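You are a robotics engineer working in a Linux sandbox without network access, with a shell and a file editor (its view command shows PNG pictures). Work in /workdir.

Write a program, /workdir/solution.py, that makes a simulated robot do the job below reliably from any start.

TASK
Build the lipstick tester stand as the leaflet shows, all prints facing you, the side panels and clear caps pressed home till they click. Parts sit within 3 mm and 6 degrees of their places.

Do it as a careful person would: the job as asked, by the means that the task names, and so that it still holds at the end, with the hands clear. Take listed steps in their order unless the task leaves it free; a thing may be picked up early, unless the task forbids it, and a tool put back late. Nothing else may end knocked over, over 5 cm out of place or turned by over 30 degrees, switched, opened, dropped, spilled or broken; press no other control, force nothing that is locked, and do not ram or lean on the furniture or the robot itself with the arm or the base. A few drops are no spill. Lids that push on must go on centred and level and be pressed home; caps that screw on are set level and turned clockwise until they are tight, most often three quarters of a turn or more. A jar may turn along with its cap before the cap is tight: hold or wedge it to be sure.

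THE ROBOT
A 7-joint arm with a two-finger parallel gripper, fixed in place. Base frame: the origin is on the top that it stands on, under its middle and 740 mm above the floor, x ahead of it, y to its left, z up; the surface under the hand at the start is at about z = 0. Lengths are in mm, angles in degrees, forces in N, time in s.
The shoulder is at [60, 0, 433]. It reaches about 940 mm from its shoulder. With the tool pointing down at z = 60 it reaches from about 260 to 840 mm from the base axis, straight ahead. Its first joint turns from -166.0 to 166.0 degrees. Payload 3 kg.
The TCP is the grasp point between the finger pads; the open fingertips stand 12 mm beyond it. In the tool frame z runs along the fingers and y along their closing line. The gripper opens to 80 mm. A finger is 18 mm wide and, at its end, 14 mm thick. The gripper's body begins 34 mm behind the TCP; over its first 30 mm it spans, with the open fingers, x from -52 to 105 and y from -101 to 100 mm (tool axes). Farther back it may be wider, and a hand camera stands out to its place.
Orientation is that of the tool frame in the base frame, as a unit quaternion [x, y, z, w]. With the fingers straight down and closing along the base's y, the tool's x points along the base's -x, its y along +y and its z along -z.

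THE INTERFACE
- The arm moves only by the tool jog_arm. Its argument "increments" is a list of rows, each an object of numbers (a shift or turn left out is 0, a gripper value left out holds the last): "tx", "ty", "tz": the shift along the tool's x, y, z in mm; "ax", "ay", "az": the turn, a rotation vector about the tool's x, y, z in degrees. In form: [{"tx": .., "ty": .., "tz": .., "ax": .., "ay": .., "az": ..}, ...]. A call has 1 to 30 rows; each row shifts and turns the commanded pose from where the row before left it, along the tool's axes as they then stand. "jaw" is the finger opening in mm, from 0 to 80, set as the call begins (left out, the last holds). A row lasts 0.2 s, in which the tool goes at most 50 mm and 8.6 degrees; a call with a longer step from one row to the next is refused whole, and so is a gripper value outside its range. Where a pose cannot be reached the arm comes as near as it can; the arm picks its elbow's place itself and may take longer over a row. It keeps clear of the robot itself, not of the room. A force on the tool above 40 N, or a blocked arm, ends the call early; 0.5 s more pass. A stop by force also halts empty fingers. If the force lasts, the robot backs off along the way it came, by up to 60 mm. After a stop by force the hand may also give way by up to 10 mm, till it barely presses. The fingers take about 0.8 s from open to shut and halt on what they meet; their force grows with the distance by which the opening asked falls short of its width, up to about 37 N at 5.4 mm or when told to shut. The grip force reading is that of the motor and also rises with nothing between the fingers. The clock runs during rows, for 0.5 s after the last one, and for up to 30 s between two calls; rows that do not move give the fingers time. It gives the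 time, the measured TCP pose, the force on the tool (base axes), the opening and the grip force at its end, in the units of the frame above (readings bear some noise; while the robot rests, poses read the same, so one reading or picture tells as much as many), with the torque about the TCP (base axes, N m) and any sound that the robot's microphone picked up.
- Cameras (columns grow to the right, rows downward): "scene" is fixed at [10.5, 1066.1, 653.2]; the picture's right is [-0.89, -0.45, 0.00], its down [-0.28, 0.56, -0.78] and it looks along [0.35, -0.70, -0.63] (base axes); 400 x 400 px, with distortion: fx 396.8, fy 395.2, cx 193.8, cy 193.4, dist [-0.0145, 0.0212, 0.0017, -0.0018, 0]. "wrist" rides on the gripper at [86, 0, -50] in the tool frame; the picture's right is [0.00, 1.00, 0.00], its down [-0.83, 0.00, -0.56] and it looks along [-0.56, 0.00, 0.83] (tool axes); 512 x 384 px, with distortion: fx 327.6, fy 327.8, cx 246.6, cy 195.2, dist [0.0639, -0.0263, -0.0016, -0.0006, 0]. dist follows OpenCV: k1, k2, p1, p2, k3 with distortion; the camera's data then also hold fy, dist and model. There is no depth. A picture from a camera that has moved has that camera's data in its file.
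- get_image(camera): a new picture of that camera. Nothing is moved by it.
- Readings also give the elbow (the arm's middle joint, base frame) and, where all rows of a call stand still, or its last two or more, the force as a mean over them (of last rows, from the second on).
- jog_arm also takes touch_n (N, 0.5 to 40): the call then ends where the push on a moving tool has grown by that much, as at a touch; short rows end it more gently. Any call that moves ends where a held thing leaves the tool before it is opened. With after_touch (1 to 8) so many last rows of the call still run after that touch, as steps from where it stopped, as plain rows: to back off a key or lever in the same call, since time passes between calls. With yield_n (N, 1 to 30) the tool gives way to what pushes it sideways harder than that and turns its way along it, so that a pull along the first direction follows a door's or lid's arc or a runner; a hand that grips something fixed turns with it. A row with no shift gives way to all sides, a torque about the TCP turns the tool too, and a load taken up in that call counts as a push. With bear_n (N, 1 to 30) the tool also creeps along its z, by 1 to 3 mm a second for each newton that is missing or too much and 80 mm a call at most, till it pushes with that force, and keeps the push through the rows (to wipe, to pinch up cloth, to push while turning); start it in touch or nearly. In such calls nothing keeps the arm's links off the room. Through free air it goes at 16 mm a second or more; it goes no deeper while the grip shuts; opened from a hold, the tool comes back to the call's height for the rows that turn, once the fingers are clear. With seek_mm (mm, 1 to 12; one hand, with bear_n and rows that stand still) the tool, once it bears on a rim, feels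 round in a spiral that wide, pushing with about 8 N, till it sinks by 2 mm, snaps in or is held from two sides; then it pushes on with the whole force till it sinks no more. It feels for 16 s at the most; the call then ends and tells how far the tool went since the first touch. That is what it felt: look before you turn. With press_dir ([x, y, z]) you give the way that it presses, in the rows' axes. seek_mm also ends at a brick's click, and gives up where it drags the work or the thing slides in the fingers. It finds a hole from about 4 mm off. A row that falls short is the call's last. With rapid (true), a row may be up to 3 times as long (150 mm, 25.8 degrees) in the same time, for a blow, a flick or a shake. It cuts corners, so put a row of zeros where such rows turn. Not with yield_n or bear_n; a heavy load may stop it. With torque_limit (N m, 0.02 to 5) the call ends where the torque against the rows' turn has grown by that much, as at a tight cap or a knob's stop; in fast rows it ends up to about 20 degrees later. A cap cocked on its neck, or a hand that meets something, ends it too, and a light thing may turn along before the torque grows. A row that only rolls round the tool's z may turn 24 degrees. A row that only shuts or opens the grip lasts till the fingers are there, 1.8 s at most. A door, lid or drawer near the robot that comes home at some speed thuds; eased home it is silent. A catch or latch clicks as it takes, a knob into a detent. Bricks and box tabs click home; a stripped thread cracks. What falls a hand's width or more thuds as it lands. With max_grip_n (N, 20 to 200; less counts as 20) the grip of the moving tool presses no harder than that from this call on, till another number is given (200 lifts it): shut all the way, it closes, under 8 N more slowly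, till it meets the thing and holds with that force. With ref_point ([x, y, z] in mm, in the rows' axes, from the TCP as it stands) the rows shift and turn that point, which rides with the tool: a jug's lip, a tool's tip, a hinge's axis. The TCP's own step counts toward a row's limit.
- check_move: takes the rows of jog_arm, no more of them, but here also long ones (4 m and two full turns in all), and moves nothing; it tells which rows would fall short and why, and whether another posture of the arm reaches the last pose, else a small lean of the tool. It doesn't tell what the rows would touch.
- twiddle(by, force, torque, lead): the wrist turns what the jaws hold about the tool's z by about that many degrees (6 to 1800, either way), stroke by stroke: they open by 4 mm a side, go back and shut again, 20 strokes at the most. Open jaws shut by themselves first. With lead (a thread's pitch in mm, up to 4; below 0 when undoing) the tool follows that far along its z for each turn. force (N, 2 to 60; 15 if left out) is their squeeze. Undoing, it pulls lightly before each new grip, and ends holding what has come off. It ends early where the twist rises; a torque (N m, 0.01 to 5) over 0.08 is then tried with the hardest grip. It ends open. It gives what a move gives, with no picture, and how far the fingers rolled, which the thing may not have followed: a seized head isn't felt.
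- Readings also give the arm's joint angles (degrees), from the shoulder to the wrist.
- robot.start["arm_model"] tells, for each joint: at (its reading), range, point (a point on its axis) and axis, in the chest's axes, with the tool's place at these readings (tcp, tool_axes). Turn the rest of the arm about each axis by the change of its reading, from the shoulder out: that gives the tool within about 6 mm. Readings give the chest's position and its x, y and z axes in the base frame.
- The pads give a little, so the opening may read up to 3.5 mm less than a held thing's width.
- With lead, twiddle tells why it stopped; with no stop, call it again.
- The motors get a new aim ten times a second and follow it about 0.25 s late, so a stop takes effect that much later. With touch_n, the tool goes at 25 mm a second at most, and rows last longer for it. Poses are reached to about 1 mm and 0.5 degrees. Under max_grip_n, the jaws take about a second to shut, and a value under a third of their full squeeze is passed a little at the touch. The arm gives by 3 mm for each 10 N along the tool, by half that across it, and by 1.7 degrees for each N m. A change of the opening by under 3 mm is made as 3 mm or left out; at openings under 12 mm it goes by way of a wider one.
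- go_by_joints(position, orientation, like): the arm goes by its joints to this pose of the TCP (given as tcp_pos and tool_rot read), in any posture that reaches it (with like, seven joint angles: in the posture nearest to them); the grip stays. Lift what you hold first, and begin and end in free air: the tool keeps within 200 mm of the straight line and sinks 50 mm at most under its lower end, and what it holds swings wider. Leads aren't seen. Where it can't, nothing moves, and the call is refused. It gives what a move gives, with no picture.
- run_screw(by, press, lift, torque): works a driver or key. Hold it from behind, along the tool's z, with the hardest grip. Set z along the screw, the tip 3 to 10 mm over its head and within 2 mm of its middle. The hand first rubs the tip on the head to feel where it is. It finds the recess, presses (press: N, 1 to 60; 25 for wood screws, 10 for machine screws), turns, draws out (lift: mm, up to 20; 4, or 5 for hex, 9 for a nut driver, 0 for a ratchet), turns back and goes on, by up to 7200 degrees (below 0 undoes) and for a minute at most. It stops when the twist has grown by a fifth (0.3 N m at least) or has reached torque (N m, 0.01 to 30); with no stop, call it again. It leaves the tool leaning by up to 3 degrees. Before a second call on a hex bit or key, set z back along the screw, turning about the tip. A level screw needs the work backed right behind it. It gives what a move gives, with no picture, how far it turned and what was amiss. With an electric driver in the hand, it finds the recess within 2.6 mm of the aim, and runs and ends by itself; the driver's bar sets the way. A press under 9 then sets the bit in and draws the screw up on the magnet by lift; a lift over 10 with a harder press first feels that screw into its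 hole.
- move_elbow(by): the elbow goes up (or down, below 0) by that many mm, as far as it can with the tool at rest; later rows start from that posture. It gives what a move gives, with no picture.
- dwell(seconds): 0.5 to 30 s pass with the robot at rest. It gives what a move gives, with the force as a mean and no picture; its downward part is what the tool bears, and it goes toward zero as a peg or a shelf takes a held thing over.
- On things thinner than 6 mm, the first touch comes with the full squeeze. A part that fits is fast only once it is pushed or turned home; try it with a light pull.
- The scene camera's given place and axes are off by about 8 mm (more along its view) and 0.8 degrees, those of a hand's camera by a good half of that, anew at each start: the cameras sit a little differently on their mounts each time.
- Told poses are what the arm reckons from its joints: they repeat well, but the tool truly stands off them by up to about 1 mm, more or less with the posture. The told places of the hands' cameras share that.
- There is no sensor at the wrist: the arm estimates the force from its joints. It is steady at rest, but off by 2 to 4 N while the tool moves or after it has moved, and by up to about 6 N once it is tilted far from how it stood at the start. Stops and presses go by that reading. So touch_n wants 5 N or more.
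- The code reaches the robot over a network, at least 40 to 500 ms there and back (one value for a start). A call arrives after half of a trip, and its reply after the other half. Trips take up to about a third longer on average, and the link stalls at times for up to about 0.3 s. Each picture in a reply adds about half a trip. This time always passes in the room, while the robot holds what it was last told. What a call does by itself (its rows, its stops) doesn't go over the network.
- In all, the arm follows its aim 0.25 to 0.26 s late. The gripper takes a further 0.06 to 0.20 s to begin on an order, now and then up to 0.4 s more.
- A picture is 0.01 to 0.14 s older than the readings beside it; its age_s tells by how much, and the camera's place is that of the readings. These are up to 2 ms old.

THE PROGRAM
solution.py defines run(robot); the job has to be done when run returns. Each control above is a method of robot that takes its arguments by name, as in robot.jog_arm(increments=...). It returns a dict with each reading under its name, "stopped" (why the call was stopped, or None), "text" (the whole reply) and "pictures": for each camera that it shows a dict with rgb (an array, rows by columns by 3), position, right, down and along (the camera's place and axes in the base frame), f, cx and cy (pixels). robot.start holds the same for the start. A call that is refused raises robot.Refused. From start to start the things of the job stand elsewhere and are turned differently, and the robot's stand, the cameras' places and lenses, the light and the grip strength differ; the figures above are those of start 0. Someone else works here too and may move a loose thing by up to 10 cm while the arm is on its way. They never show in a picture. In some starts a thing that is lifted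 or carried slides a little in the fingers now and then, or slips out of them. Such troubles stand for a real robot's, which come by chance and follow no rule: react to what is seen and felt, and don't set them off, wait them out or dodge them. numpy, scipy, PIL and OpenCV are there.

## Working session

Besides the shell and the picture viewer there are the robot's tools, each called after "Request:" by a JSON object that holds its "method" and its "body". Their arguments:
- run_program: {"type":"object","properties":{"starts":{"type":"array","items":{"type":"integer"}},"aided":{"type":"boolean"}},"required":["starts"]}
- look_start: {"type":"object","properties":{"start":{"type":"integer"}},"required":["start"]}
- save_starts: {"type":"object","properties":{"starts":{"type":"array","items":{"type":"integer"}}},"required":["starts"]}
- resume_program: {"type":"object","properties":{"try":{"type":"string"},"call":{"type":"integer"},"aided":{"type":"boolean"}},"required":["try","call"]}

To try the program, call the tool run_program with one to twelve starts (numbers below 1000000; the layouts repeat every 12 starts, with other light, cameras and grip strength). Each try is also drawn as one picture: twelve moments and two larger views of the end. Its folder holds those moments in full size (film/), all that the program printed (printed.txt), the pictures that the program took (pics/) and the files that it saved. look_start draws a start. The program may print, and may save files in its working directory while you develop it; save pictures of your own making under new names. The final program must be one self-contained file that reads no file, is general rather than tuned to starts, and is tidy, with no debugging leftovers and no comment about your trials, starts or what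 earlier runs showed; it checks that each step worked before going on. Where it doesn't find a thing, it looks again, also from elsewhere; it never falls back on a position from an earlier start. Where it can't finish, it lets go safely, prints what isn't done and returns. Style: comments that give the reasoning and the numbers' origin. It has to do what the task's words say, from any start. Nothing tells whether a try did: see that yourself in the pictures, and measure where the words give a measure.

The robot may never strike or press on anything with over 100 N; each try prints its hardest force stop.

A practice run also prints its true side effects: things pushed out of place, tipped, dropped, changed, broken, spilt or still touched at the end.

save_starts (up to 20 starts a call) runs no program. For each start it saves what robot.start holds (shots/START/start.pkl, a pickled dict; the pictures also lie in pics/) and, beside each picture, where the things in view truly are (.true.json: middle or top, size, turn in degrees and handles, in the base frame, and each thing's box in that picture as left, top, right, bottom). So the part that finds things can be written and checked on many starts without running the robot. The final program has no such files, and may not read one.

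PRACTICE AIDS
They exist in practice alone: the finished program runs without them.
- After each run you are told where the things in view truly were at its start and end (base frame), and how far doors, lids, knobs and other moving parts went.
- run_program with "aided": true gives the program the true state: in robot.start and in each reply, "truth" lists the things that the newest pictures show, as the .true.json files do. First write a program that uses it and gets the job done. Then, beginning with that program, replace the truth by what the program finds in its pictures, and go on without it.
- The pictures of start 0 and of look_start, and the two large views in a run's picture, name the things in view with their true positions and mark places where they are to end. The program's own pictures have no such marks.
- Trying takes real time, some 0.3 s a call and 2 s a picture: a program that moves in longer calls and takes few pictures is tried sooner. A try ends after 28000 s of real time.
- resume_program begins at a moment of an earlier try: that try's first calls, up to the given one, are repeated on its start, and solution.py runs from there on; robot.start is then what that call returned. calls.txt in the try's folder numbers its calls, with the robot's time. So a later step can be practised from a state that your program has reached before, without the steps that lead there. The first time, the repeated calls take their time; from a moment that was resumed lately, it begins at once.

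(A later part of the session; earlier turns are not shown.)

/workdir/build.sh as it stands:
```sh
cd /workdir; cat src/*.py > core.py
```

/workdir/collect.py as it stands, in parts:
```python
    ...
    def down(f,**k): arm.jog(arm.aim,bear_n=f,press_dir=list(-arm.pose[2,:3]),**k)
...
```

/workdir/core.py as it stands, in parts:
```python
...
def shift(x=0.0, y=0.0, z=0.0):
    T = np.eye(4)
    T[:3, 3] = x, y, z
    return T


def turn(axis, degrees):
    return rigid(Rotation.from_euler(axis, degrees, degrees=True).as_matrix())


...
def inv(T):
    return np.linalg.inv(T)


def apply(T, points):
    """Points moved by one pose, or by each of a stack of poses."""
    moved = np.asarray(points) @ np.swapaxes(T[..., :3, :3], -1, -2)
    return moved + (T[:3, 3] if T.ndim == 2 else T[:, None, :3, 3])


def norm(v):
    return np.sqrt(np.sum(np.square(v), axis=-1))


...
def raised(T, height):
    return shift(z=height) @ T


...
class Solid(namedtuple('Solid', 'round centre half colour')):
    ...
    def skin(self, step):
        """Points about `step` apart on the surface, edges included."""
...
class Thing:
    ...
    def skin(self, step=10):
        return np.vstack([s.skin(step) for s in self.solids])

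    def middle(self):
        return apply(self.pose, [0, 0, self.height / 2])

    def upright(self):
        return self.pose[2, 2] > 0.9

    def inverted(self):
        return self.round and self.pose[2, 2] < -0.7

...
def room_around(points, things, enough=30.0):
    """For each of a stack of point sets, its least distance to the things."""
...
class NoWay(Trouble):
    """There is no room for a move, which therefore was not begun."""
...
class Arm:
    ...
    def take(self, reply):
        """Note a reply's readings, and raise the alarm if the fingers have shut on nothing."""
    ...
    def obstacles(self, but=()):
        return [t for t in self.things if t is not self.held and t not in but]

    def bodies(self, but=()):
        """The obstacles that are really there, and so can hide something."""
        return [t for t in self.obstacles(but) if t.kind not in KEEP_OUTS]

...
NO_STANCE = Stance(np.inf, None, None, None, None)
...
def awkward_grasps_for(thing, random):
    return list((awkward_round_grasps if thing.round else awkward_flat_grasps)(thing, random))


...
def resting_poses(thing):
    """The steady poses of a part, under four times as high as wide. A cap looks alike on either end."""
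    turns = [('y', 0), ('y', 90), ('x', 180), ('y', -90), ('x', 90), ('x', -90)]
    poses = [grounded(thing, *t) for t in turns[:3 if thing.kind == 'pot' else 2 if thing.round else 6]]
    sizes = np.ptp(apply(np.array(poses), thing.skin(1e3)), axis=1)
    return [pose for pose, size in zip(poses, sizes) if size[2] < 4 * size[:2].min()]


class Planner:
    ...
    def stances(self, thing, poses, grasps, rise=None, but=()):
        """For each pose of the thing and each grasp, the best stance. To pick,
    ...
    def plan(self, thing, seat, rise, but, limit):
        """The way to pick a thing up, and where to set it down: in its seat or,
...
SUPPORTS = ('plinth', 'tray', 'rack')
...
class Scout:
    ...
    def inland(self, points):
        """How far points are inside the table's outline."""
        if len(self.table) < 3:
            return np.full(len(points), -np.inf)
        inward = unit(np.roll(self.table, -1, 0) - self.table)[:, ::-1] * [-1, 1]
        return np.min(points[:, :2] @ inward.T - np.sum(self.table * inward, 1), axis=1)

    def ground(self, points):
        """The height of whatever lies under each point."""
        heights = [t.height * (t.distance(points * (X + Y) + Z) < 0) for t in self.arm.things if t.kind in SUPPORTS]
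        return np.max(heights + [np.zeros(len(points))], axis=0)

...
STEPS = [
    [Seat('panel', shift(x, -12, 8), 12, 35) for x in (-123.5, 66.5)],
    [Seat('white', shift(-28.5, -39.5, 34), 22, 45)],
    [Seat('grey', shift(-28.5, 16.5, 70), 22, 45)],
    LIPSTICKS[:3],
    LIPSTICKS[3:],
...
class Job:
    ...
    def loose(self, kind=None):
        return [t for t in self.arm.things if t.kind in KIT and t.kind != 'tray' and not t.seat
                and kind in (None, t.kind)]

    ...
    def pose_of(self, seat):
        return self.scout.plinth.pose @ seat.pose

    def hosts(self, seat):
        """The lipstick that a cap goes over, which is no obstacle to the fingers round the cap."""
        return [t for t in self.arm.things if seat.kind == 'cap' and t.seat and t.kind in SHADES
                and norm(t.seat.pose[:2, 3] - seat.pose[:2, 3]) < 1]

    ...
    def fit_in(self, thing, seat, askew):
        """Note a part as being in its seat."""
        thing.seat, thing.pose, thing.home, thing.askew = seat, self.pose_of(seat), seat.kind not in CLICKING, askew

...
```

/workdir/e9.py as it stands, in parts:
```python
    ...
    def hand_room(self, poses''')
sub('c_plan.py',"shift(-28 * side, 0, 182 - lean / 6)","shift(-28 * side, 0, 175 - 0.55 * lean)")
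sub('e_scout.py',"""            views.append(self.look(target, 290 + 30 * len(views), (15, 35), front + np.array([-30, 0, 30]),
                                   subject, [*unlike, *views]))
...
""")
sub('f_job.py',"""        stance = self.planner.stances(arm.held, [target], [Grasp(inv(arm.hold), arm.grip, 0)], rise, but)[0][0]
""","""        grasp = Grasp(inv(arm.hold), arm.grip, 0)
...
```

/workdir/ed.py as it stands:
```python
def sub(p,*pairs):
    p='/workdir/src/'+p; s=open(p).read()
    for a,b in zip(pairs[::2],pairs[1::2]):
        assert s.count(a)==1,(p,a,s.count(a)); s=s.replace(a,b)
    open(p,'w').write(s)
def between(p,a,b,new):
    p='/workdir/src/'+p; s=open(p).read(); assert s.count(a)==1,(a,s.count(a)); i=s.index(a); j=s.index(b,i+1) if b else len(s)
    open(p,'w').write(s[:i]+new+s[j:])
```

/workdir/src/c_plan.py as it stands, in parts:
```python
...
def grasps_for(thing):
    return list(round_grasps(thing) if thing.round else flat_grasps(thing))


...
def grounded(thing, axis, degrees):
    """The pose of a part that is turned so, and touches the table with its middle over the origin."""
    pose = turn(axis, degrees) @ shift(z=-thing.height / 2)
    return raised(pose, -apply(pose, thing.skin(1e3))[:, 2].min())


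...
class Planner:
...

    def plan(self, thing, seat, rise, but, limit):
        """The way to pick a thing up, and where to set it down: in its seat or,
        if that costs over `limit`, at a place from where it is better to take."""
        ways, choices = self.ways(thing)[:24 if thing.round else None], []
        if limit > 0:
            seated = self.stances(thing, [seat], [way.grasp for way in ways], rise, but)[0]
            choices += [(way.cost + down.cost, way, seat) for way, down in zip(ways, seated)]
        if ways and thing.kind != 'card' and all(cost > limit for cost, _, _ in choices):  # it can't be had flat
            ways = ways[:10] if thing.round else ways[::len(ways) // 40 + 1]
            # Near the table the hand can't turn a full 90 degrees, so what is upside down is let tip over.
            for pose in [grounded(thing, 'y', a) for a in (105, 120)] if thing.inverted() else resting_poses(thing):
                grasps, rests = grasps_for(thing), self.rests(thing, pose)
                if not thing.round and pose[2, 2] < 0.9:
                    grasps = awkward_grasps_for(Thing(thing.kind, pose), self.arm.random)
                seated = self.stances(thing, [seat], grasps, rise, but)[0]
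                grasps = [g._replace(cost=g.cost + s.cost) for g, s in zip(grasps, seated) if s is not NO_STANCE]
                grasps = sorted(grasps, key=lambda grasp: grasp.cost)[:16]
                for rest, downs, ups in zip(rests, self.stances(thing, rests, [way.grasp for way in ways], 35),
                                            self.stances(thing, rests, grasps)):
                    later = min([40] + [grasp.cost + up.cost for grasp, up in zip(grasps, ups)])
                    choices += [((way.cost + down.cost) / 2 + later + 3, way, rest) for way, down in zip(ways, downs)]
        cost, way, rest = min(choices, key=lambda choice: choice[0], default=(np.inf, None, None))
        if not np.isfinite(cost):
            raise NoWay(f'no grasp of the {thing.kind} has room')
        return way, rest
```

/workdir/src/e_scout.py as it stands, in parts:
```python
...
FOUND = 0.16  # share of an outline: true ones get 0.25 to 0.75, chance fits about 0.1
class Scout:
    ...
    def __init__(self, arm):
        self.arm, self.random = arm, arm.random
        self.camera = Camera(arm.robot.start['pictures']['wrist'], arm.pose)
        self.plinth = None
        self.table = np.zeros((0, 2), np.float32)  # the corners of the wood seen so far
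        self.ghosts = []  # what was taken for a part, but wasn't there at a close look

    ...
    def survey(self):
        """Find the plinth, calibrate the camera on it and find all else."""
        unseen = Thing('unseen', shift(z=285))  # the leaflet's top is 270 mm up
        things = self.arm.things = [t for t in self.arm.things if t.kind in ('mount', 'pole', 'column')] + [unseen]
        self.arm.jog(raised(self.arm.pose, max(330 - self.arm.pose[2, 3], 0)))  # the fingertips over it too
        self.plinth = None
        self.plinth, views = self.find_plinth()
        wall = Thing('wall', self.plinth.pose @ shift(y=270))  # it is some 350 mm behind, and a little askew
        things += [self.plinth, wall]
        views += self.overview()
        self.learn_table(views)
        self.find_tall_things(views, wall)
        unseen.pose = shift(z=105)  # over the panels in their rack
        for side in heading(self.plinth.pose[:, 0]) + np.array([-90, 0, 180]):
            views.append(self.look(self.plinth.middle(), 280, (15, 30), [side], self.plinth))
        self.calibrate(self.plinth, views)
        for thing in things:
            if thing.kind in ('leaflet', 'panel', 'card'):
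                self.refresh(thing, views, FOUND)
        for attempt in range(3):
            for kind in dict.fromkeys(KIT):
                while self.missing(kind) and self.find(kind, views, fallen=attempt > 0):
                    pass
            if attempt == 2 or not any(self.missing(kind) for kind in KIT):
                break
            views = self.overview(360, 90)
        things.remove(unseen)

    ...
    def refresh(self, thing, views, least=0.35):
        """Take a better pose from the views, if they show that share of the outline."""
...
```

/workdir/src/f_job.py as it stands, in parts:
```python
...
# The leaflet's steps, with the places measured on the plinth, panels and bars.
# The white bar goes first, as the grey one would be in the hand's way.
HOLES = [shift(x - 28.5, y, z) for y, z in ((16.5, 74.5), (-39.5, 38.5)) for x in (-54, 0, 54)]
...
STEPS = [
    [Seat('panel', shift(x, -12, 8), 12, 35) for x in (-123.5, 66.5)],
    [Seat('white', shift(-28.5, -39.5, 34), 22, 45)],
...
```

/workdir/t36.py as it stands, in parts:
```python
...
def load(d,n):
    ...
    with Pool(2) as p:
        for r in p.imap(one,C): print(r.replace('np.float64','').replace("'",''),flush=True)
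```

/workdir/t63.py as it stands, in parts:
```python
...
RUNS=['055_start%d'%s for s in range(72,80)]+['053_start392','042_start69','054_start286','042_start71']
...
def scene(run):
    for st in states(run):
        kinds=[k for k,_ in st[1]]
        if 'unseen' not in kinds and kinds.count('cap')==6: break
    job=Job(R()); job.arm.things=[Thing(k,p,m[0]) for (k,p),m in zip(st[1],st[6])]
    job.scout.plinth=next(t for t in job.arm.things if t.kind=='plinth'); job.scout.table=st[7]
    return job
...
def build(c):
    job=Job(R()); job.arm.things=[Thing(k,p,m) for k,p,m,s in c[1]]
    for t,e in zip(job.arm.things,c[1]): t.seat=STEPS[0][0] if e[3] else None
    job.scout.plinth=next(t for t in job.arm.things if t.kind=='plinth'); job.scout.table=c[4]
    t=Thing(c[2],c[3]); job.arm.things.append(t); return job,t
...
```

View /workdir/runs/061_start104/film.png

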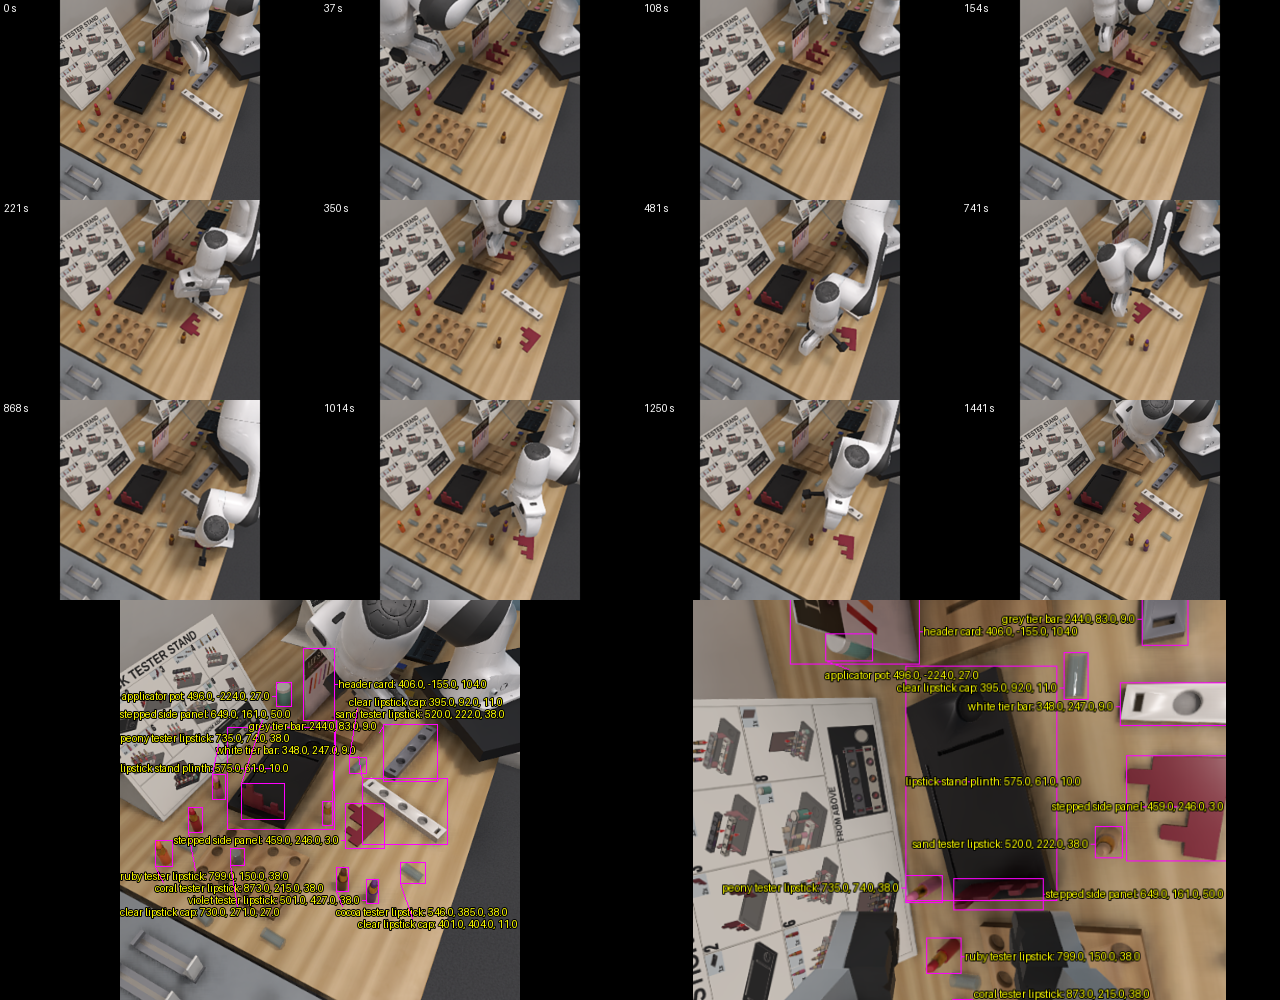

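```bash
cd /workdir && cat t70.py | head -70; cat sim.py | head -60
```

```text
from t63 import *
cs,es=pickle.load(open('/tmp/mc.pkl','rb'))
g=np.random.default_rng(3); new=[]
for li in range(12):
    c=[c for c in cs if c[0]==li and c[2]=='cap']; c=c[len(c)//2]
    job,t=build(c); pl=job.scout.plinth; k=0
    while k<8:
        pose=pl.pose@shift(g.uniform(-150,150),g.uniform(82,170))@turn('z',g.uniform(0,360))@grounded(t,'y',90)
        P=apply(pose,t.skin(6)); ez=next(o for o in job.arm.things if o.kind=='easel')
        if room_around(P[None],[pl])[0]<0.5 or apply(inv(ez.pose),P)[:,1].max()>-1: continue
        new.append((li,c[1],'cap',pose,c[4])); k+=1
def one(c):
    r=[]
    for d in (0,45,90):
        def m(job):
            S=shift(*-d*job.scout.plinth.pose[:3,1])
            for o in job.arm.things:
                if o.seat or o.kind=='plinth': o.pose=S@o.pose
        r.append(np.isfinite(test(c,m,2)))
    return r
if __name__=='__main__':
    from multiprocessing import Pool
    with Pool(2) as p: r=np.array(p.map(one,new))
    print(r.reshape(12,8,3).sum(1).tolist(), r.mean(0))
# planning-only simulator on surveyed worlds: sim.py layout[:seed] ...
import os; os.environ['OMP_NUM_THREADS']='1'; os.environ['OPENBLAS_NUM_THREADS']='1'
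import sys,pickle,time,io,contextlib,glob,traceback,core,tracer
from core import *
class Fake:
    class Refused(Exception): pass
    def __init__(s,start):
        s.start=start; s.kin=Kinematics(start); s.q=np.array(start['joint angles']); s.w=80.; s.n=0; s.last={'time':0}; s.stop=0; s.bad=[]
        s.aim=s.kin.forward(s.q[None])[0][0]
    def reply(s):
        T=s.kin.forward(s.q[None])[0][0]; s.n+=1
        return {'tcp_pos':T[:3,3].tolist(),'tool_rot':Rotation.from_matrix(T[:3,:3]).as_quat().tolist(),'joint angles':s.q.tolist(),'width':s.w,'stopped':None}
    def jog_arm(s,increments,jaw=None,**k):
        for r in increments:
            s.aim=s.aim@twist(np.array([r[a] for a in('tx','ty','tz','ax','ay','az')]))
            s.q=s.kin.solve(s.aim[None],s.q)[0][0]
        if jaw is not None: s.w=max(jaw,s.stop)
        return s.reply()
    def go_by_joints(s,position,orientation,like):
        s.aim=rigid(Rotation.from_quat(orientation).as_matrix(),position); s.q=np.array(like); return s.reply()
class V:
    def __init__(s,e): s.e=e
    def eye(s): return s.e
def patch():
    Scout.snap=lambda s:V(apply(s.arm.pose,[86,0,-50]))
    Scout.refine=lambda s,t,v:0.6
    Scout.check_stand=(lambda f:lambda s,*a,**k:f(s,*a,**k))(Scout.check_stand)
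    core.outline=lambda *a:([],); core.fit=lambda *a,**k:0.6
    for k in FACING: FACING[k]=lambda *a:2.0
    Job.stand_is_there=lambda s,v:True
    def feel(s,goal,depth): s.arm.line(goal,step=10); return 0.0,True
    Job.feel_in=feel
    def click(s): s.arm.clicked=True
    Job.press_till_click=click
    pick=Job.pick
    def p(s,t,w,v):
        s.arm.robot.stop=w.grasp.width
        try: pick(s,t,w,v)
        finally: s.arm.robot.stop=0
    Job.pick=p
    press=Job.press
    def pr(s,t):
        try: press(s,t)
        except Lost: pass
        t.home=True
    Job.press=pr
def load(n,seed=0):
    f=[f for f in sorted(glob.glob('/workdir/runs/*/world.pkl')) if int(f.split('start')[1].split('/')[0])%12==n and len(pickle.load(open(f,'rb'))['things'])>27][-1]
    w=pickle.load(open(f,'rb')); r=Fake(w['start']); j=Job(r); arm=j.arm; arm.things=[]
    for k,p,m,sure,askew in w['things']:
        if k=="cap" and p[2,2]<-0.9: p=flipped(Thing(k,p))
        t=Thing(k,p,m); t.sure,t.askew=sure,askew; arm.things.append(t)
    j.scout.table=w['table']; j.scout.plinth=next(t for t in arm.things if t.kind=='plinth'); j.scout.survey=lambda:None
    if not any(t.kind=='wall' for t in arm.things):
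        lf=next(t for t in arm.things if t.kind=='leaflet'); gd=next(t for t in arm.things if t.kind=='goods')
        arm.things.append(Thing('wall',shift(*lf.pose[:2,3])@turn('z',heading(-gd.pose[:,0]))@shift(y=185)))
    if seed:
        g=np.random.default_rng(seed*100+n); P=j.scout.plinth.pose
        for t in j.loose():
            if t.kind in('panel','card'): continue
```

```bash
cd /workdir && cat t63.py; sed -n 60,120p sim.py; ls runs/*/world.pkl | wc -l
```

```text
# Monte Carlo: a part is moved by up to 100 mm just before its pick; can it be grasped?
import core, glob, pickle, numpy as np, sys, time
from core import *
RUNS=['055_start%d'%s for s in range(72,80)]+['053_start392','042_start69','054_start286','042_start71']
class R:
    Refused=Exception
    start=pickle.load(open(sorted(glob.glob('shots/*/start.pkl'))[0],'rb'))
def states(run):
    f=open(f'runs/{run}/states.pkl','rb'); out=[]
    while True:
        try: out.append(pickle.load(f))
        except EOFError: return out
def scene(run):
    for st in states(run):
        kinds=[k for k,_ in st[1]]
        if 'unseen' not in kinds and kinds.count('cap')==6: break
    job=Job(R()); job.arm.things=[Thing(k,p,m[0]) for (k,p),m in zip(st[1],st[6])]
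    job.scout.plinth=next(t for t in job.arm.things if t.kind=='plinth'); job.scout.table=st[7]
    return job
def cases(n,seed=0):
    g=np.random.default_rng(seed); out=[]
    for li,run in enumerate(RUNS):
        job=scene(run); arm=job.arm
        for step in STEPS:
            for seat in step:
                t=min(job.loose(seat.kind),key=lambda t:norm(t.middle()))
                if t.round or t.kind in('white','grey'):
                    k=0
                    for _ in range(50):
                        r,a,y=g.uniform(40,100),g.uniform(0,6.283),g.uniform(-45,45)
                        m=t.middle()*(X+Y); pose=shift(*m+r*np.array([np.cos(a),np.sin(a),0]))@turn('z',y)@shift(*-m)@t.pose
                        P=apply(pose,t.skin(8)); pose=raised(pose,-P[:,2].min()); P=apply(pose,t.skin(8))
                        real=[o for o in arm.bodies([t])]
                        ez=next(o for o in arm.things if o.kind=='easel'); loc=apply(inv(ez.pose),P)
                        if room_around(P[None],real)[0]<3 or job.scout.inland(P).min()<15 or ((np.abs(loc[:,0])<212)&(loc[:,1]>0)).any(): continue
                        out.append((li,[(o.kind,o.pose,o.margin,o.seat is not None) for o in arm.things if o is not t],t.kind,pose,job.scout.table)); k+=1
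                        if k==n: break
                job.fit_in(t,seat,False); t.margin=0
    return out
def build(c):
    job=Job(R()); job.arm.things=[Thing(k,p,m) for k,p,m,s in c[1]]
    for t,e in zip(job.arm.things,c[1]): t.seat=STEPS[0][0] if e[3] else None
    job.scout.plinth=next(t for t in job.arm.things if t.kind=='plinth'); job.scout.table=c[4]
    t=Thing(c[2],c[3]); job.arm.things.append(t); return job,t
def test(c,mod=None,tries=3):
    job,t=build(c)
    if mod: mod(job)
    for _ in range(tries):
        e=job.planner.ease(t,[o for o in job.loose() if o.round and o is not t])
        if np.isfinite(e): break
    return e
if __name__=='__main__':
    from multiprocessing import Pool
    cs=cases(6); print(len(cs)); t0=time.time()
    with Pool(2) as p: es=p.map(test,cs,8)
    pickle.dump((cs,es),open('/tmp/mc.pkl','wb')); print(time.time()-t0)
    for kind in ('white','grey','lip','cap','pot'):
        e=np.array([e for c,e in zip(cs,es) if c[2]==kind or kind=='lip' and c[2] in SHADES]); print(kind,len(e),'inf',np.isinf(e).sum(),'>25',((e>25)&np.isfinite(e)).sum())
            if t.kind in('panel','card'): continue
            for _ in range(200):
                m=t.middle(); d=g.uniform(-70,70,2); T=shift(*(m[:2]+d))@turn('z',g.uniform(-180,180) if t.round else g.uniform(-30,30))@shift(*-m[:2])@t.pose
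                T[2,3]=T[2,3] if T[2,3]>8 else 0
                pts=apply(T,t.skin(6)); mid=apply(T,[0,0,t.height/2]); loc=apply(inv(P),mid)
                if room_around(pts[None],[o for o in arm.things if o is not t])[0]>12 and j.scout.inland(mid[None])[0]>15 and 260<norm(mid[:2]) and norm(mid[:2]-[60,0])<868 and loc[0]<200 and loc[1]<190: t.pose=T; break
    return j
def one(a):
    n,seed=(list(map(int,a.split(':')))+[0])[:2]; j=load(n,seed); t0=time.process_time(); out=io.StringIO()
    os.makedirs('/workdir/simtr',exist_ok=True); tracer.D['states']=None; tracer.D['job']=j; tracer.D['depth']=0; tracer.install(j.arm.robot,open(f'/workdir/simtr/{n}_{seed}.txt','w'))
    with contextlib.redirect_stdout(out):
        try: left=j.build()
        except Exception: traceback.print_exc(file=out); left=[]
    from collections import Counter
    tr=open(f'/workdir/simtr/{n}_{seed}.txt').read()
    return f"{a}: left {[s.kind for s in left][:4]} calls {j.arm.robot.n} cpu {time.process_time()-t0:.0f} aside {tr.count('> move_aside')} down {tr.count('> set_down')} {dict(Counter(out.getvalue().splitlines()))}"
if __name__=='__main__':
    from multiprocessing import Pool
    patch()
    for r in Pool(2).imap(one,sys.argv[1:]): print(r,flush=True)
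18
```

```bash
cd /workdir && cat > t72.py <<'EOF'
# Monte Carlo: a part has fallen (every resting pose); does a chain of plans bring it to its seat?
import os; os.environ['OMP_NUM_THREADS']='1'; os.environ['OPENBLAS_NUM_THREADS']='1'
from t63 import *
def mk(kinds,n,seed=0):
    g=np.random.default_rng(seed); out=[]
    for li,run in enumerate(RUNS):
        job=scene(run); arm=job.arm
        for si,step in enumerate(STEPS):
            for sj,seat in enumerate(step):
                t=min(job.loose(seat.kind),key=lambda t:norm(t.middle()))
                if t.kind in kinds:
                    for ri,rest in enumerate(resting_poses(t)):
                        k=0
                        for _ in range(300):
                            a,b=t.middle()*(X+Y),job.pose_of(seat)[:3,3]*(X+Y)
                            pose=shift(*a+(b-a)*g.uniform(0,1)+g.normal(0,50,3)*(X+Y))@turn('z',g.uniform(0,360))@rest
                            P=apply(pose,t.skin(8)); ez=next(o for o in arm.things if o.kind=='easel'); loc=apply(inv(ez.pose),P)
                            if room_around(P[None],arm.bodies([t]))[0]<3 or job.scout.inland(P).min()<15 or ((np.abs(loc[:,0])<212)&(loc[:,1]>0)).any(): continue
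                            out.append((li,[(o.kind,o.pose,o.margin,o.seat is not None) for o in arm.things if o is not t],t.kind,pose,job.scout.table,si,sj,ri)); k+=1
                            if k==n: break
                job.fit_in(t,seat,False); t.margin=0
    return out
def chain(c):
    job,t=build(c); seat=STEPS[c[5]][c[6]]; target=job.pose_of(seat); log=''
    for again in range(2):
        for limit in (9,25,np.inf):
            try: way,rest=job.planner.plan(t,target,seat.rise,job.hosts(seat),limit)
            except NoWay: log+='!'; break
            if rest is target: return log+'S%.0f'%way.cost
            t.pose=rest; log+='u' if t.upright() else 'r'
    return log+'X'
if __name__=='__main__':
    from multiprocessing import Pool
    cs=mk(sys.argv[1].split(','),int(sys.argv[2])); print(len(cs)); t0=time.time()
    with Pool(2) as p: rs=p.map(chain,cs,1)
    pickle.dump((cs,rs),open('/tmp/mc72.pkl','wb')); print(time.time()-t0)
    from collections import defaultdict
    T=defaultdict(list)
    for c,r in zip(cs,rs): T[c[2],c[6],c[7]].append(r)
    for k,v in T.items(): print(k,' '.join(v))
EOF
timeout 570 python3 t72.py panel 1
```

```text
20
21.715529203414917
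('panel', 0, 0) rr!rr!X !!X !!X rS11 rS11 rS11
('panel', 0, 1) rr!rS13 rS9 !!X rS10 rS10 !!X
('panel', 1, 0) !!X rS9 rS9 rS9 rS9
('panel', 1, 1) !rr!X !rr!X !!X
```

```bash
cd /workdir && python3 - <<'EOF'
import re
s=open('t72.py').read()
s=s.replace("""                            P=apply(pose,t.skin(8)); ez""","""                            pose=raised(pose,job.scout.ground(apply(pose,[[0,0,t.height/3]]))[0]+0.0); sup=[o for o in arm.things if o.kind in SUPPORTS]
                            P=apply(pose,t.skin(8)); ez""").replace("if room_around(P[None],arm.bodies([t]))[0]<3 or","if room_around(P[None],arm.bodies([t]+sup))[0]<3 or room_around(P[None],sup)[0]<-0.5 or").replace("g.normal(0,50,3)","g.normal(0,60,3)")
s=s.replace("T[c[2],c[6],c[7]].append(r)","T[c[2],c[6],c[7]].append('%d%s:%s'%(c[0],'^'*int(c[3][2,3]>15),r))")
open('t72.py','w').write(s)
EOF
timeout 570 python3 t72.py panel 2
```

```text
96
179.0990915298462
('panel', 0, 0) 0^:rS10 0^:rS10 1^:rr!rr!X 1^:rr!rr!X 2^:rr!rr!X 2^:rr!rr!X 3^:rS10 3^:!!X 4^:S19 4^:S19 5^:rS10 5^:S19 6^:S19 6^:rS9 7^:rS11 7^:rS10 8^:S21 8^:S20 9^:rS10 9^:rS9 10^:rS9 10^:S19 11^:rS11 11^:S20
('panel', 0, 1) 0^:rS9 0^:rS9 1^:rr!rS13 1^:rr!rS13 2^:S19 2^:S19 3^:rr!rr!X 3^:rr!rr!X 4^:!!X 4^:S20 5^:rS10 5^:rS10 6^:rS9 6^:rS9 7^:S19 7^:S20 8^:rS10 8^:rS10 9^:rS11 9^:S19 10^:rS10 10^:rS10 11^:rS10 11^:rS10
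('panel', 1, 0) 0^:rS9 0^:S19 1^:S19 1^:rS14 2^:rS9 2^:S19 3^:rS9 3^:rS9 4^:!!X 4^:!!X 5^:S19 5^:rS9 6^:rS9 6^:S19 7^:rS9 7^:rS9 8^:rS11 8^:S19 9^:rS10 9:!!X 10^:rS9 10^:rS9 11^:S19 11^:rS9
('panel', 1, 1) 0^:rr!rr!X 0^:rr!rr!X 1^:rr!rr!X 1^:rr!rr!X 2^:rr!rr!X 2^:rr!rr!X 3^:rr!rr!X 3^:rr!rr!X 4^:!!X 4^:!!X 5^:rr!rr!X 5^:rr!rr!X 6^:rr!rr!X 6^:rr!rr!X 7^:rr!rr!X 7^:rr!rr!X 8^:rr!rr!X 8^:rr!rr!X 9^:rr!rr!X 9^:rr!rr!X 10^:rr!rr!X 10^:rr!rr!X 11^:rr!rr!X 11^:rr!rr!X
```

```bash
cd /workdir && cp /tmp/mc72.pkl /tmp/mc72_panel.pkl; timeout 570 python3 t72.py white,grey,pot 1
```

```text
132
323.8350079059601
('white', 0, 0) 0^:uS0 1:S0 2:S5 3:S0 4^:S3 5:S0 6:S4 7:S0 8:S2 9:S3 10:S1 11^:S3
('white', 0, 1) 0^:rr!rr!X 1^:rr!rr!X 2^:rr!rr!X 3^:rr!rr!X 4^:!!X 5^:rr!rr!X 6^:rr!rr!X 7^:rr!rr!X 8^:rr!rr!X 9^:rr!rr!X 10^:rr!rr!X 11^:rr!rr!X
('white', 0, 2) 0^:rr!rr!X 1^:rr!rr!X 2^:rr!rr!X 3^:rr!rr!X 4^:rr!rr!X 5^:rr!rr!X 6^:rr!rr!X 7^:rr!rr!X 8^:rr!rr!X 9^:rr!rr!X 10^:rr!rr!X 11^:rr!rr!X
('white', 0, 3) 0^:rr!rr!X 1^:rr!rr!X 2^:rr!rr!X 3^:rr!rr!X 4^:rr!rr!X 5^:rr!rr!X 6^:!!X 7^:rr!rr!X 8^:rr!rr!X 9^:rr!rr!X 10^:rr!rr!X 11^:rr!rr!X
('grey', 0, 0) 0:S1 1:S2 2:S0 3:S0 4:S1 5:S1 6:S8 7:S0 8:S1 9:S0 10^:S9 11:!!X
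('grey', 0, 1) 0^:rr!rr!X 1^:rr!rr!X 2^:rr!rr!X 3^:rr!rr!X 4^:rr!rr!X 5^:rr!rr!X 6^:rr!rr!X 7^:rr!rr!X 8^:rr!rr!X 9^:rr!rr!X 10^:rr!rr!X 11^:rr!rr!X
('grey', 0, 2) 0^:rr!rr!X 1^:rr!rr!X 2^:rr!rr!X 3^:rr!rr!X 4^:rr!rr!X 5^:rr!rr!X 6^:rr!rr!X 7^:rr!rr!X 8^:rr!rr!X 9^:rr!rr!X 10^:rr!rr!X 11^:rr!rr!X
('grey', 0, 3) 0^:rr!rr!X 1^:rr!rr!X 2^:rr!rr!X 3^:rr!rr!X 4^:rr!rr!X 5^:rr!rr!X 6^:rr!rr!X 7^:rr!rr!X 8^:rr!rr!X 9^:rr!rr!X 10^:rr!rr!X 11^:rr!rr!X
('pot', 0, 0) 0:S0 1:S0 2:S0 3:uS0 4^:S0 5:S1 6:uS0 7:uS0 8:uS0 9:S0 10^:S0 11:S0
('pot', 0, 1) 0^:uS0 1^:ruS0 2^:uS0 3^:rr!ruS0 4^:rS3 5^:ruS0 6^:rr!uS0 7^:ruS0 8^:ruS0 9^:rS3 10^:ruS0 11^:uS0
('pot', 0, 2) 0^:rr!uS0 1^:rr!uS0 2^:rrS3 3^:rr!rr!X 4^:rrS3 5^:rr!uS0 6^:rr!uS0 7^:rr!rr!X 8^:!!X 9^:rrS3 10^:rr!ruS0 11^:rrS2
```

```bash
cd /workdir && grep -l 'find_again' runs/*/trace.txt | wc -l; for f in runs/*/trace.txt; do awk -v f=$f '/> find_again/{k=$6; w=1} w&&/> inspect/&&$6~"^"k{print f, $0; w=0}' $f; done | grep -v ' cap(' | sed 's/  */ /g; s/runs.//; s/.trace.txt//' | cut -c1-110 | awk '{$2="";$3="";$4="";$5="";$6="";print}' | head -90
```

```text
43
023_start0      panel(320.1 59.7 29.6 y-96.9 t14.2)
023_start0      panel(290.8 -24.3 27.7 y-127.8 t19.2)
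023_start0      panel(328.3 20.3 36.7 top>-131 t33)
024_start0      panel(368.1 280.4 9.0 y-90.2)
024_start0      panel(319.4 283.1 8.8 y-106.0)
024_start0      panel(403.7 280.6 16.0 y101.4)
024_start0      panel(384.5 286.7 8.2 y64.1)
024_start0      panel(396.6 276.4 16.0 y175.1)
029_start2      card(1099.5 169.2 93.2 top>-73 t41)
029_start3      pot(184.5 -77.1 20.0 top>23 t90)
030_start3      panel(118.9 -257.7 16.0 y179.5)
030_start3      panel(326.6 -261.8 21.3 top>-165 t90)
030_start3      panel(473.0 -377.9 10.0 y-179.7 t2.5)
030_start3      panel(394.9 -16.3 3.0 top>55 t90)
030_start3      white(347.2 -195.4 -0.0 y171.3)
030_start3      grey(440.8 -407.8 64.0 top>-167 t32)
030_start7      panel(83.9 -282.2 16.0 y179.9)
030_start7      panel(208.1 -301.6 23.0 top>-111 t90)
030_start7      panel(373.0 -356.1 23.0 top>180 t90)
030_start7      panel(476.2 -28.9 3.0 top>30 t90)
035_start40      panel(393.4 -97.2 16.0 y-136.8)
035_start40      panel(393.0 -96.0 15.7 y-137.1 t8.1)
035_start41      panel(321.4 96.7 16.0 y-83.1)
035_start41      panel(331.3 17.3 16.0 y-83.0)
035_start41      panel(395.9 277.8 16.0 y-96.0)
035_start41      panel(412.2 465.0 16.0 y-93.2 t7.9)
036_start44      white(398.2 258.0 0.0 y116.2)
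036_start45      panel(181.5 -282.4 16.0 y178.9)
042_start62      coral(465.2 223.1 -0.0 y106.1)
042_start64      white(459.5 245.6 0.0 y50.1)
054_start286      pot(272.6 -10.2 -0.3 y-105.4)
054_start397      white(331.3 296.7 0.0 y-17.2)
055_start77      panel(320.5 96.4 16.0 y-83.3)
058_start90      card(242.0 -132.2 36.3 top>-135 t97)
058_start98      card(374.7 -187.2 142.8 top>43 t98)
058_start98      card(431.0 -132.9 19.7 y-137.0)
```

```bash
cd /workdir && for d in runs/05[5-8]_* runs/061_* runs/04[0-9]_* runs/05[0-4]_*; do if [ -f $d/printed.txt ] && grep -q 'built\|Not done' $d/printed.txt; then echo "$(basename $d): $(grep -o 'the [a-z]* is not where' $d/printed.txt | awk '{print $2}' | tr '\n' ' ') $(grep -c 'Not done' $d/printed.txt)"; fi; done | awk 'NF>2' | cut -c1-120; for d in runs/05[5-8]_* runs/061_* runs/04[0-9]_* runs/05[0-4]_*; do grep -l 'built\|Not done' $d/printed.txt 2>/dev/null; done | wc -l
```

```text
055_start72: cap  0
055_start73: cap  0
055_start76: cap  0
055_start77: panel cap  0
056_start82: cap cap cap  0
056_start84: cap  0
056_start85: card  0
056_start86: cap cap  0
057_start89: panel ruby cap  0
057_start90: cap cap  1
057_start93: cap  0
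057_start94: panel ruby coral cap  0
057_start95: pot  0
058_start90: cap card  1
058_start98: cap card  0
061_start101: cap  0
061_start103: cap cap  0
061_start104: panel panel  1
061_start106: cap cap  0
061_start107: panel pot pot card  0
042_start62: coral cap cap cap  0
042_start64: white  0
042_start66: cap  0
042_start68: cap cap  1
053_start257: cap cap cap cap cap cap cap cap cap  1
053_start319: cap cap cap cap cap cap  1
053_start350: cap cap cap cap cap cap cap cap cap cap cap cap cap cap cap cap  1
053_start392: cap cap cap cap cap cap cap cap cap cap  1
053_start65: cap cap cap cap cap cap cap  1
053_start70: cap cap cap cap cap cap cap  1
054_start205: cap cap  0
054_start286: cap pot  0
054_start304: cap  0
054_start306: cap  0
054_start349: cap  0
054_start397: white cap cap  0
56
```

```bash
cd /workdir && cat > e10.py <<'EOF'
from ed import *
sub('c_plan.py','''    def plan(self, thing, seat, rise, but, limit):''','''    def stopovers(self, thing):
        """How a part may be set down on its way: poses, each with its places."""
        poses = resting_poses(thing)
        if thing.inverted():  # near the table the hand can't turn a full 90 degrees, so let it tip over
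            poses = [grounded(thing, 'y', a) for a in (105, 120)]
        for pose in poses:
            yield pose, self.rests(thing, pose)
        if thing.kind == 'panel' and not thing.upright():  # it stands only in the rack, but either way round
            slots = np.array([slot @ turn('z', yaw) for slot in self.scout.slots for yaw in (0, 180)])
            others = [t for t in self.arm.obstacles([thing]) if t.kind != 'rack']
            yield shift(), slots[room_around(apply(slots, thing.skin()), others) > 3]

    def plan(self, thing, seat, rise, but, limit):''',
'''            # Near the table the hand can't turn a full 90 degrees, so what is upside down is let tip over.
            for pose in [grounded(thing, 'y', a) for a in (105, 120)] if thing.inverted() else resting_poses(thing):
                grasps, rests = grasps_for(thing), self.rests(thing, pose)
''','''            for pose, rests in self.stopovers(thing):
                grasps = grasps_for(thing)
''')
sub('e_scout.py','''        self.ghosts = []  # what was taken''','''        self.slots = []  # where the panels stood in the rack
        self.ghosts = []  # what was taken''',
'''                self.refresh(thing, views, FOUND)
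''','''                self.refresh(thing, views, FOUND)
        self.slots = [t.pose for t in things if t.kind == 'panel']
''')
sub('f_job.py',"for x in (-123.5, 66.5)],","for x in (66.5, -123.5)],",
"# The white bar goes first, as the grey one would be in the hand's way.","# The white bar goes first, as the grey one would be in the hand's way, and so\n# does the right panel, as a fallen one is easier to bring to the left slot.")
EOF
PYTHONPATH=. python3 e10.py && sh build.sh && python3 - <<'EOF'
s=open('/workdir/t72.py').read()
s=s.replace("    job,t=build(c); seat=","    job,t=build(c); job.scout.slots=c[8]; seat=").replace("si,sj,ri))","si,sj,ri,slots))").replace("job=scene(run); arm=job.arm","job=scene(run); arm=job.arm; slots=[t.pose for t in job.loose('panel')]")
open('/workdir/t72.py','w').write(s)
EOF
timeout 570 python3 t72.py panel 2
```

```text
96
149.62539982795715
('panel', 0, 0) 0^:rS9 0^:!rS12 1^:S19 1^:rS15 2^:rS9 2^:rS9 3^:rS9 3^:rS9 4^:!!X 4^:S19 5^:rS9 5^:rS9 6^:S19 6^:rS9 7^:uS3 7^:rS9 8^:rS11 8^:uS2 9^:uS3 9^:uS3 10^:rS9 10^:uS2 11^:rS9 11^:rS9
('panel', 0, 1) 0^:!!X 0^:ruS6 1^:uS3 1^:ruS3 2^:rr!rr!X 2^:rr!rr!X 3^:ruS2 3^:uS2 4^:!!X 4^:uS3 5^:ruS2 5^:uS2 6^:uS6 6^:uS6 7^:rr!rr!X 7^:uS3 8^:ruS2 8^:rr!uS2 9^:uS3 9^:uS3 10^:uS2 10^:ruS2 11^:ruS3 11^:rr!rr!X
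('panel', 1, 0) 0^:rS10 0^:rS10 1^:rr!rr!X 1^:rr!rr!X 2^:rr!rr!X 2^:uS1 3^:rS11 3^:S19 4^:uS0 4^:!!X 5^:rS10 5^:rS11 6^:rS9 6^:rS9 7^:rS10 7^:uS2 8^:rS11 8^:rS11 9^:uS1 9:rS9 10^:uS1 10^:rS9 11^:uS1 11^:uS1
('panel', 1, 1) 0^:rS9 0^:rS9 1^:ruS1 1^:ruS1 2^:rS9 2^:rS9 3^:rr!rr!X 3^:rr!rr!X 4^:S22 4^:uS0 5^:uS2 5^:rS10 6^:rS9 6^:rS10 7^:uS2 7^:uS2 8^:rS10 8^:uS1 9^:uS1 9^:rS11 10^:uS1 10^:rS10 11^:rS10 11^:rS10
```

```bash
cd /workdir && cat > t73.py <<'EOF'
from t72 import *
cs,rs=pickle.load(open('/tmp/mc72.pkl','rb'))
for c,r in zip(cs,rs):
    if not r.endswith('X') or r=='!!X': continue
    job,t=build(c); job.scout.slots=c[8]; P=job.planner; seat=STEPS[c[5]][c[6]]
    pose=resting_poses(t)[c[7]]; gs=awkward_grasps_for(Thing('panel',pose),job.arm.random)
    slots=list(P.stopovers(t))[-1][1]
    st=P.stances(t,slots,gs,35)
    pl=job.scout.plinth.pose
    alt=[pl@s.pose@turn('z',a) for s in STEPS[0] for a in (0,180)]
    st2=P.stances(t,alt,gs,35)
    f=lambda st:[(sum(s is not NO_STANCE for s in row),round(min(g.cost+s.cost for g,s in zip(gs,row)),1)) for row in st]
    print(c[0],c[6],c[7],len(gs),'rack',f(st),'plinth',f(st2),slots[0][:2,3].round())
EOF
python3 t73.py | sed 's/np.float64//g'
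```

```text
1 1 0 100 rack [(0, (inf)), (5, (11.4)), (0, (inf)), (5, (14.7))] plinth [(5, (13.6)), (0, (inf)), (0, (inf)), (5, (10.9))] [351. -49.]
1 1 0 100 rack [(0, (inf)), (5, (11.4)), (0, (inf)), (5, (14.7))] plinth [(5, (13.6)), (0, (inf)), (0, (inf)), (5, (10.9))] [351. -49.]
2 0 1 121 rack [(0, (inf)), (15, (9.9))] plinth [(0, (inf)), (15, (9.2)), (15, (10.8)), (0, (inf))] [329. -83.]
2 0 1 121 rack [(0, (inf)), (15, (9.9))] plinth [(0, (inf)), (15, (9.2)), (15, (10.8)), (0, (inf))] [329. -83.]
2 1 0 100 rack [(0, (inf)), (5, (10.9)), (0, (inf)), (5, (11.3))] plinth [(5, (13.6)), (4, (19.5)), (0, (inf)), (5, (11.1))] [388. -28.]
3 1 1 121 rack [(0, (inf)), (4, (18.5)), (0, (inf)), (15, (10.6))] plinth [(0, (inf)), (10, (11.4)), (2, (12.4)), (15, (9.7))] [  39. -256.]
3 1 1 121 rack [(0, (inf)), (4, (18.5)), (0, (inf)), (15, (10.6))] plinth [(0, (inf)), (10, (11.4)), (2, (12.4)), (15, (9.7))] [  39. -256.]
7 0 1 121 rack [(0, (inf)), (15, (11.3))] plinth [(0, (inf)), (15, (9.3)), (14, (11.1)), (15, (9.5))] [   4. -281.]
11 0 1 121 rack [(0, (inf)), (15, (10.6))] plinth [(0, (inf)), (15, (9.3)), (15, (10.7)), (14, (9.9))] [353.  44.]
```

```bash
cd /workdir && cat > e11.py <<'EOF'
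from ed import *
s=open('src/c_plan.py').read()
s=s[:s.index('    def stopovers(self')]+'''    def slots(self, thing):
        """A fallen panel can stand only in the rack, but either way round. Gives the free poses there."""
        if thing.kind != 'panel' or thing.upright():
            return []
        poses = np.array([slot @ turn('z', yaw) for slot in self.scout.slots for yaw in (0, 180)])
        others = [t for t in self.arm.obstacles([thing]) if t.kind != 'rack']
        return poses[room_around(apply(poses, thing.skin()), others) > 3]

    def stopovers(self, thing, ways, seat, rise, but):
        """The choices for setting a part down on its way. Each is costed with the grasp that follows it."""
        slots, few = self.slots(thing), ways[:10] if thing.round else ways[::len(ways) // 40 + 1]
        # Near the table the hand can't turn a full 90 degrees, so what is upside down is let tip over.
        poses = [grounded(thing, 'y', a) for a in (105, 120)] if thing.inverted() else resting_poses(thing)
        places = [(pose, self.rests(thing, pose), few) for pose in poses] + [(shift(), slots, ways)]
        for pose, rests, firsts in (place for place in places if len(place[1])):
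            grasps = grasps_for(thing)
            if not thing.round and pose[2, 2] < 0.9:
                grasps = awkward_grasps_for(Thing(thing.kind, pose), self.arm.random)
            onward = np.array([[s.cost for s in row] for row in self.stances(thing, [seat, *slots], grasps, rise, but)])
            onward[1:] += 6  # for one more stop
            grasps = [g._replace(cost=g.cost + cost) for g, cost in zip(grasps, onward.min(0)) if np.isfinite(cost)]
            grasps = sorted(grasps, key=lambda grasp: grasp.cost)[:16]
            for rest, downs, ups in zip(rests, self.stances(thing, rests, [way.grasp for way in firsts], 35),
                                        self.stances(thing, rests, grasps)):
                later = min([40] + [grasp.cost + up.cost for grasp, up in zip(grasps, ups)])
                yield from (((way.cost + down.cost) / 2 + later + 3, way, rest) for way, down in zip(firsts, downs))

    def plan(self, thing, seat, rise, but, limit):
        """The way to pick a thing up, and where to set it down: in its seat or,
        if that costs over `limit`, at a place from where it is better to take."""
        ways, choices = self.ways(thing)[:24 if thing.round else None], []
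        if limit > 0:
            seated = self.stances(thing, [seat], [way.grasp for way in ways], rise, but)[0]
            choices += [(way.cost + down.cost, way, seat) for way, down in zip(ways, seated)]
        if ways and thing.kind != 'card' and all(cost > limit for cost, _, _ in choices):  # it can't be had flat
            choices += self.stopovers(thing, ways, seat, rise, but)
        cost, way, rest = min(choices, key=lambda choice: choice[0], default=(np.inf, None, None))
        if not np.isfinite(cost):
            raise NoWay(f'no grasp of the {thing.kind} has room')
        return way, rest
'''
open('src/c_plan.py','w').write(s)
EOF
PYTHONPATH=. python3 e11.py && sh build.sh && timeout 570 python3 t72.py panel 2
```

```text
96
140.86905360221863
('panel', 0, 0) 0^:rS9 0^:!rS12 1^:S19 1^:rS15 2^:rS9 2^:rS9 3^:rS9 3^:uS2 4^:!!X 4^:uS3 5^:rS9 5^:rS9 6^:S19 6^:rS9 7^:uS3 7^:rS9 8^:rS11 8^:uS2 9^:uS3 9^:uS3 10^:rS9 10^:uS2 11^:rS9 11^:rS9
('panel', 0, 1) 0^:!!X 0^:ruS6 1^:uS3 1^:ruS3 2^:ruS2 2^:ruS2 3^:ruS2 3^:uS2 4^:!!X 4^:uS3 5^:ruS2 5^:uS2 6^:uS6 6^:uS6 7^:ruS3 7^:uS3 8^:ruS2 8^:ruS2 9^:uS3 9^:uS3 10^:uS2 10^:ruS2 11^:ruS3 11^:ruS3
('panel', 1, 0) 0^:rS10 0^:rS10 1^:ruS1 1^:ruS1 2^:ruS1 2^:uS1 3^:rS11 3^:S19 4^:uS0 4^:!!X 5^:uS2 5^:rS11 6^:rS9 6^:rS9 7^:rS10 7^:uS2 8^:rS11 8^:rS11 9^:uS1 9:rS9 10^:uS1 10^:rS9 11^:uS1 11^:uS1
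('panel', 1, 1) 0^:rS9 0^:rS9 1^:ruS1 1^:ruS1 2^:rS9 2^:rS9 3^:ruS2 3^:ruS2 4^:uS0 4^:uS0 5^:uS2 5^:rS10 6^:rS9 6^:rS10 7^:uS2 7^:uS2 8^:rS10 8^:uS1 9^:uS1 9^:rS11 10^:uS1 10^:rS10 11^:rS10 11^:rS10
```

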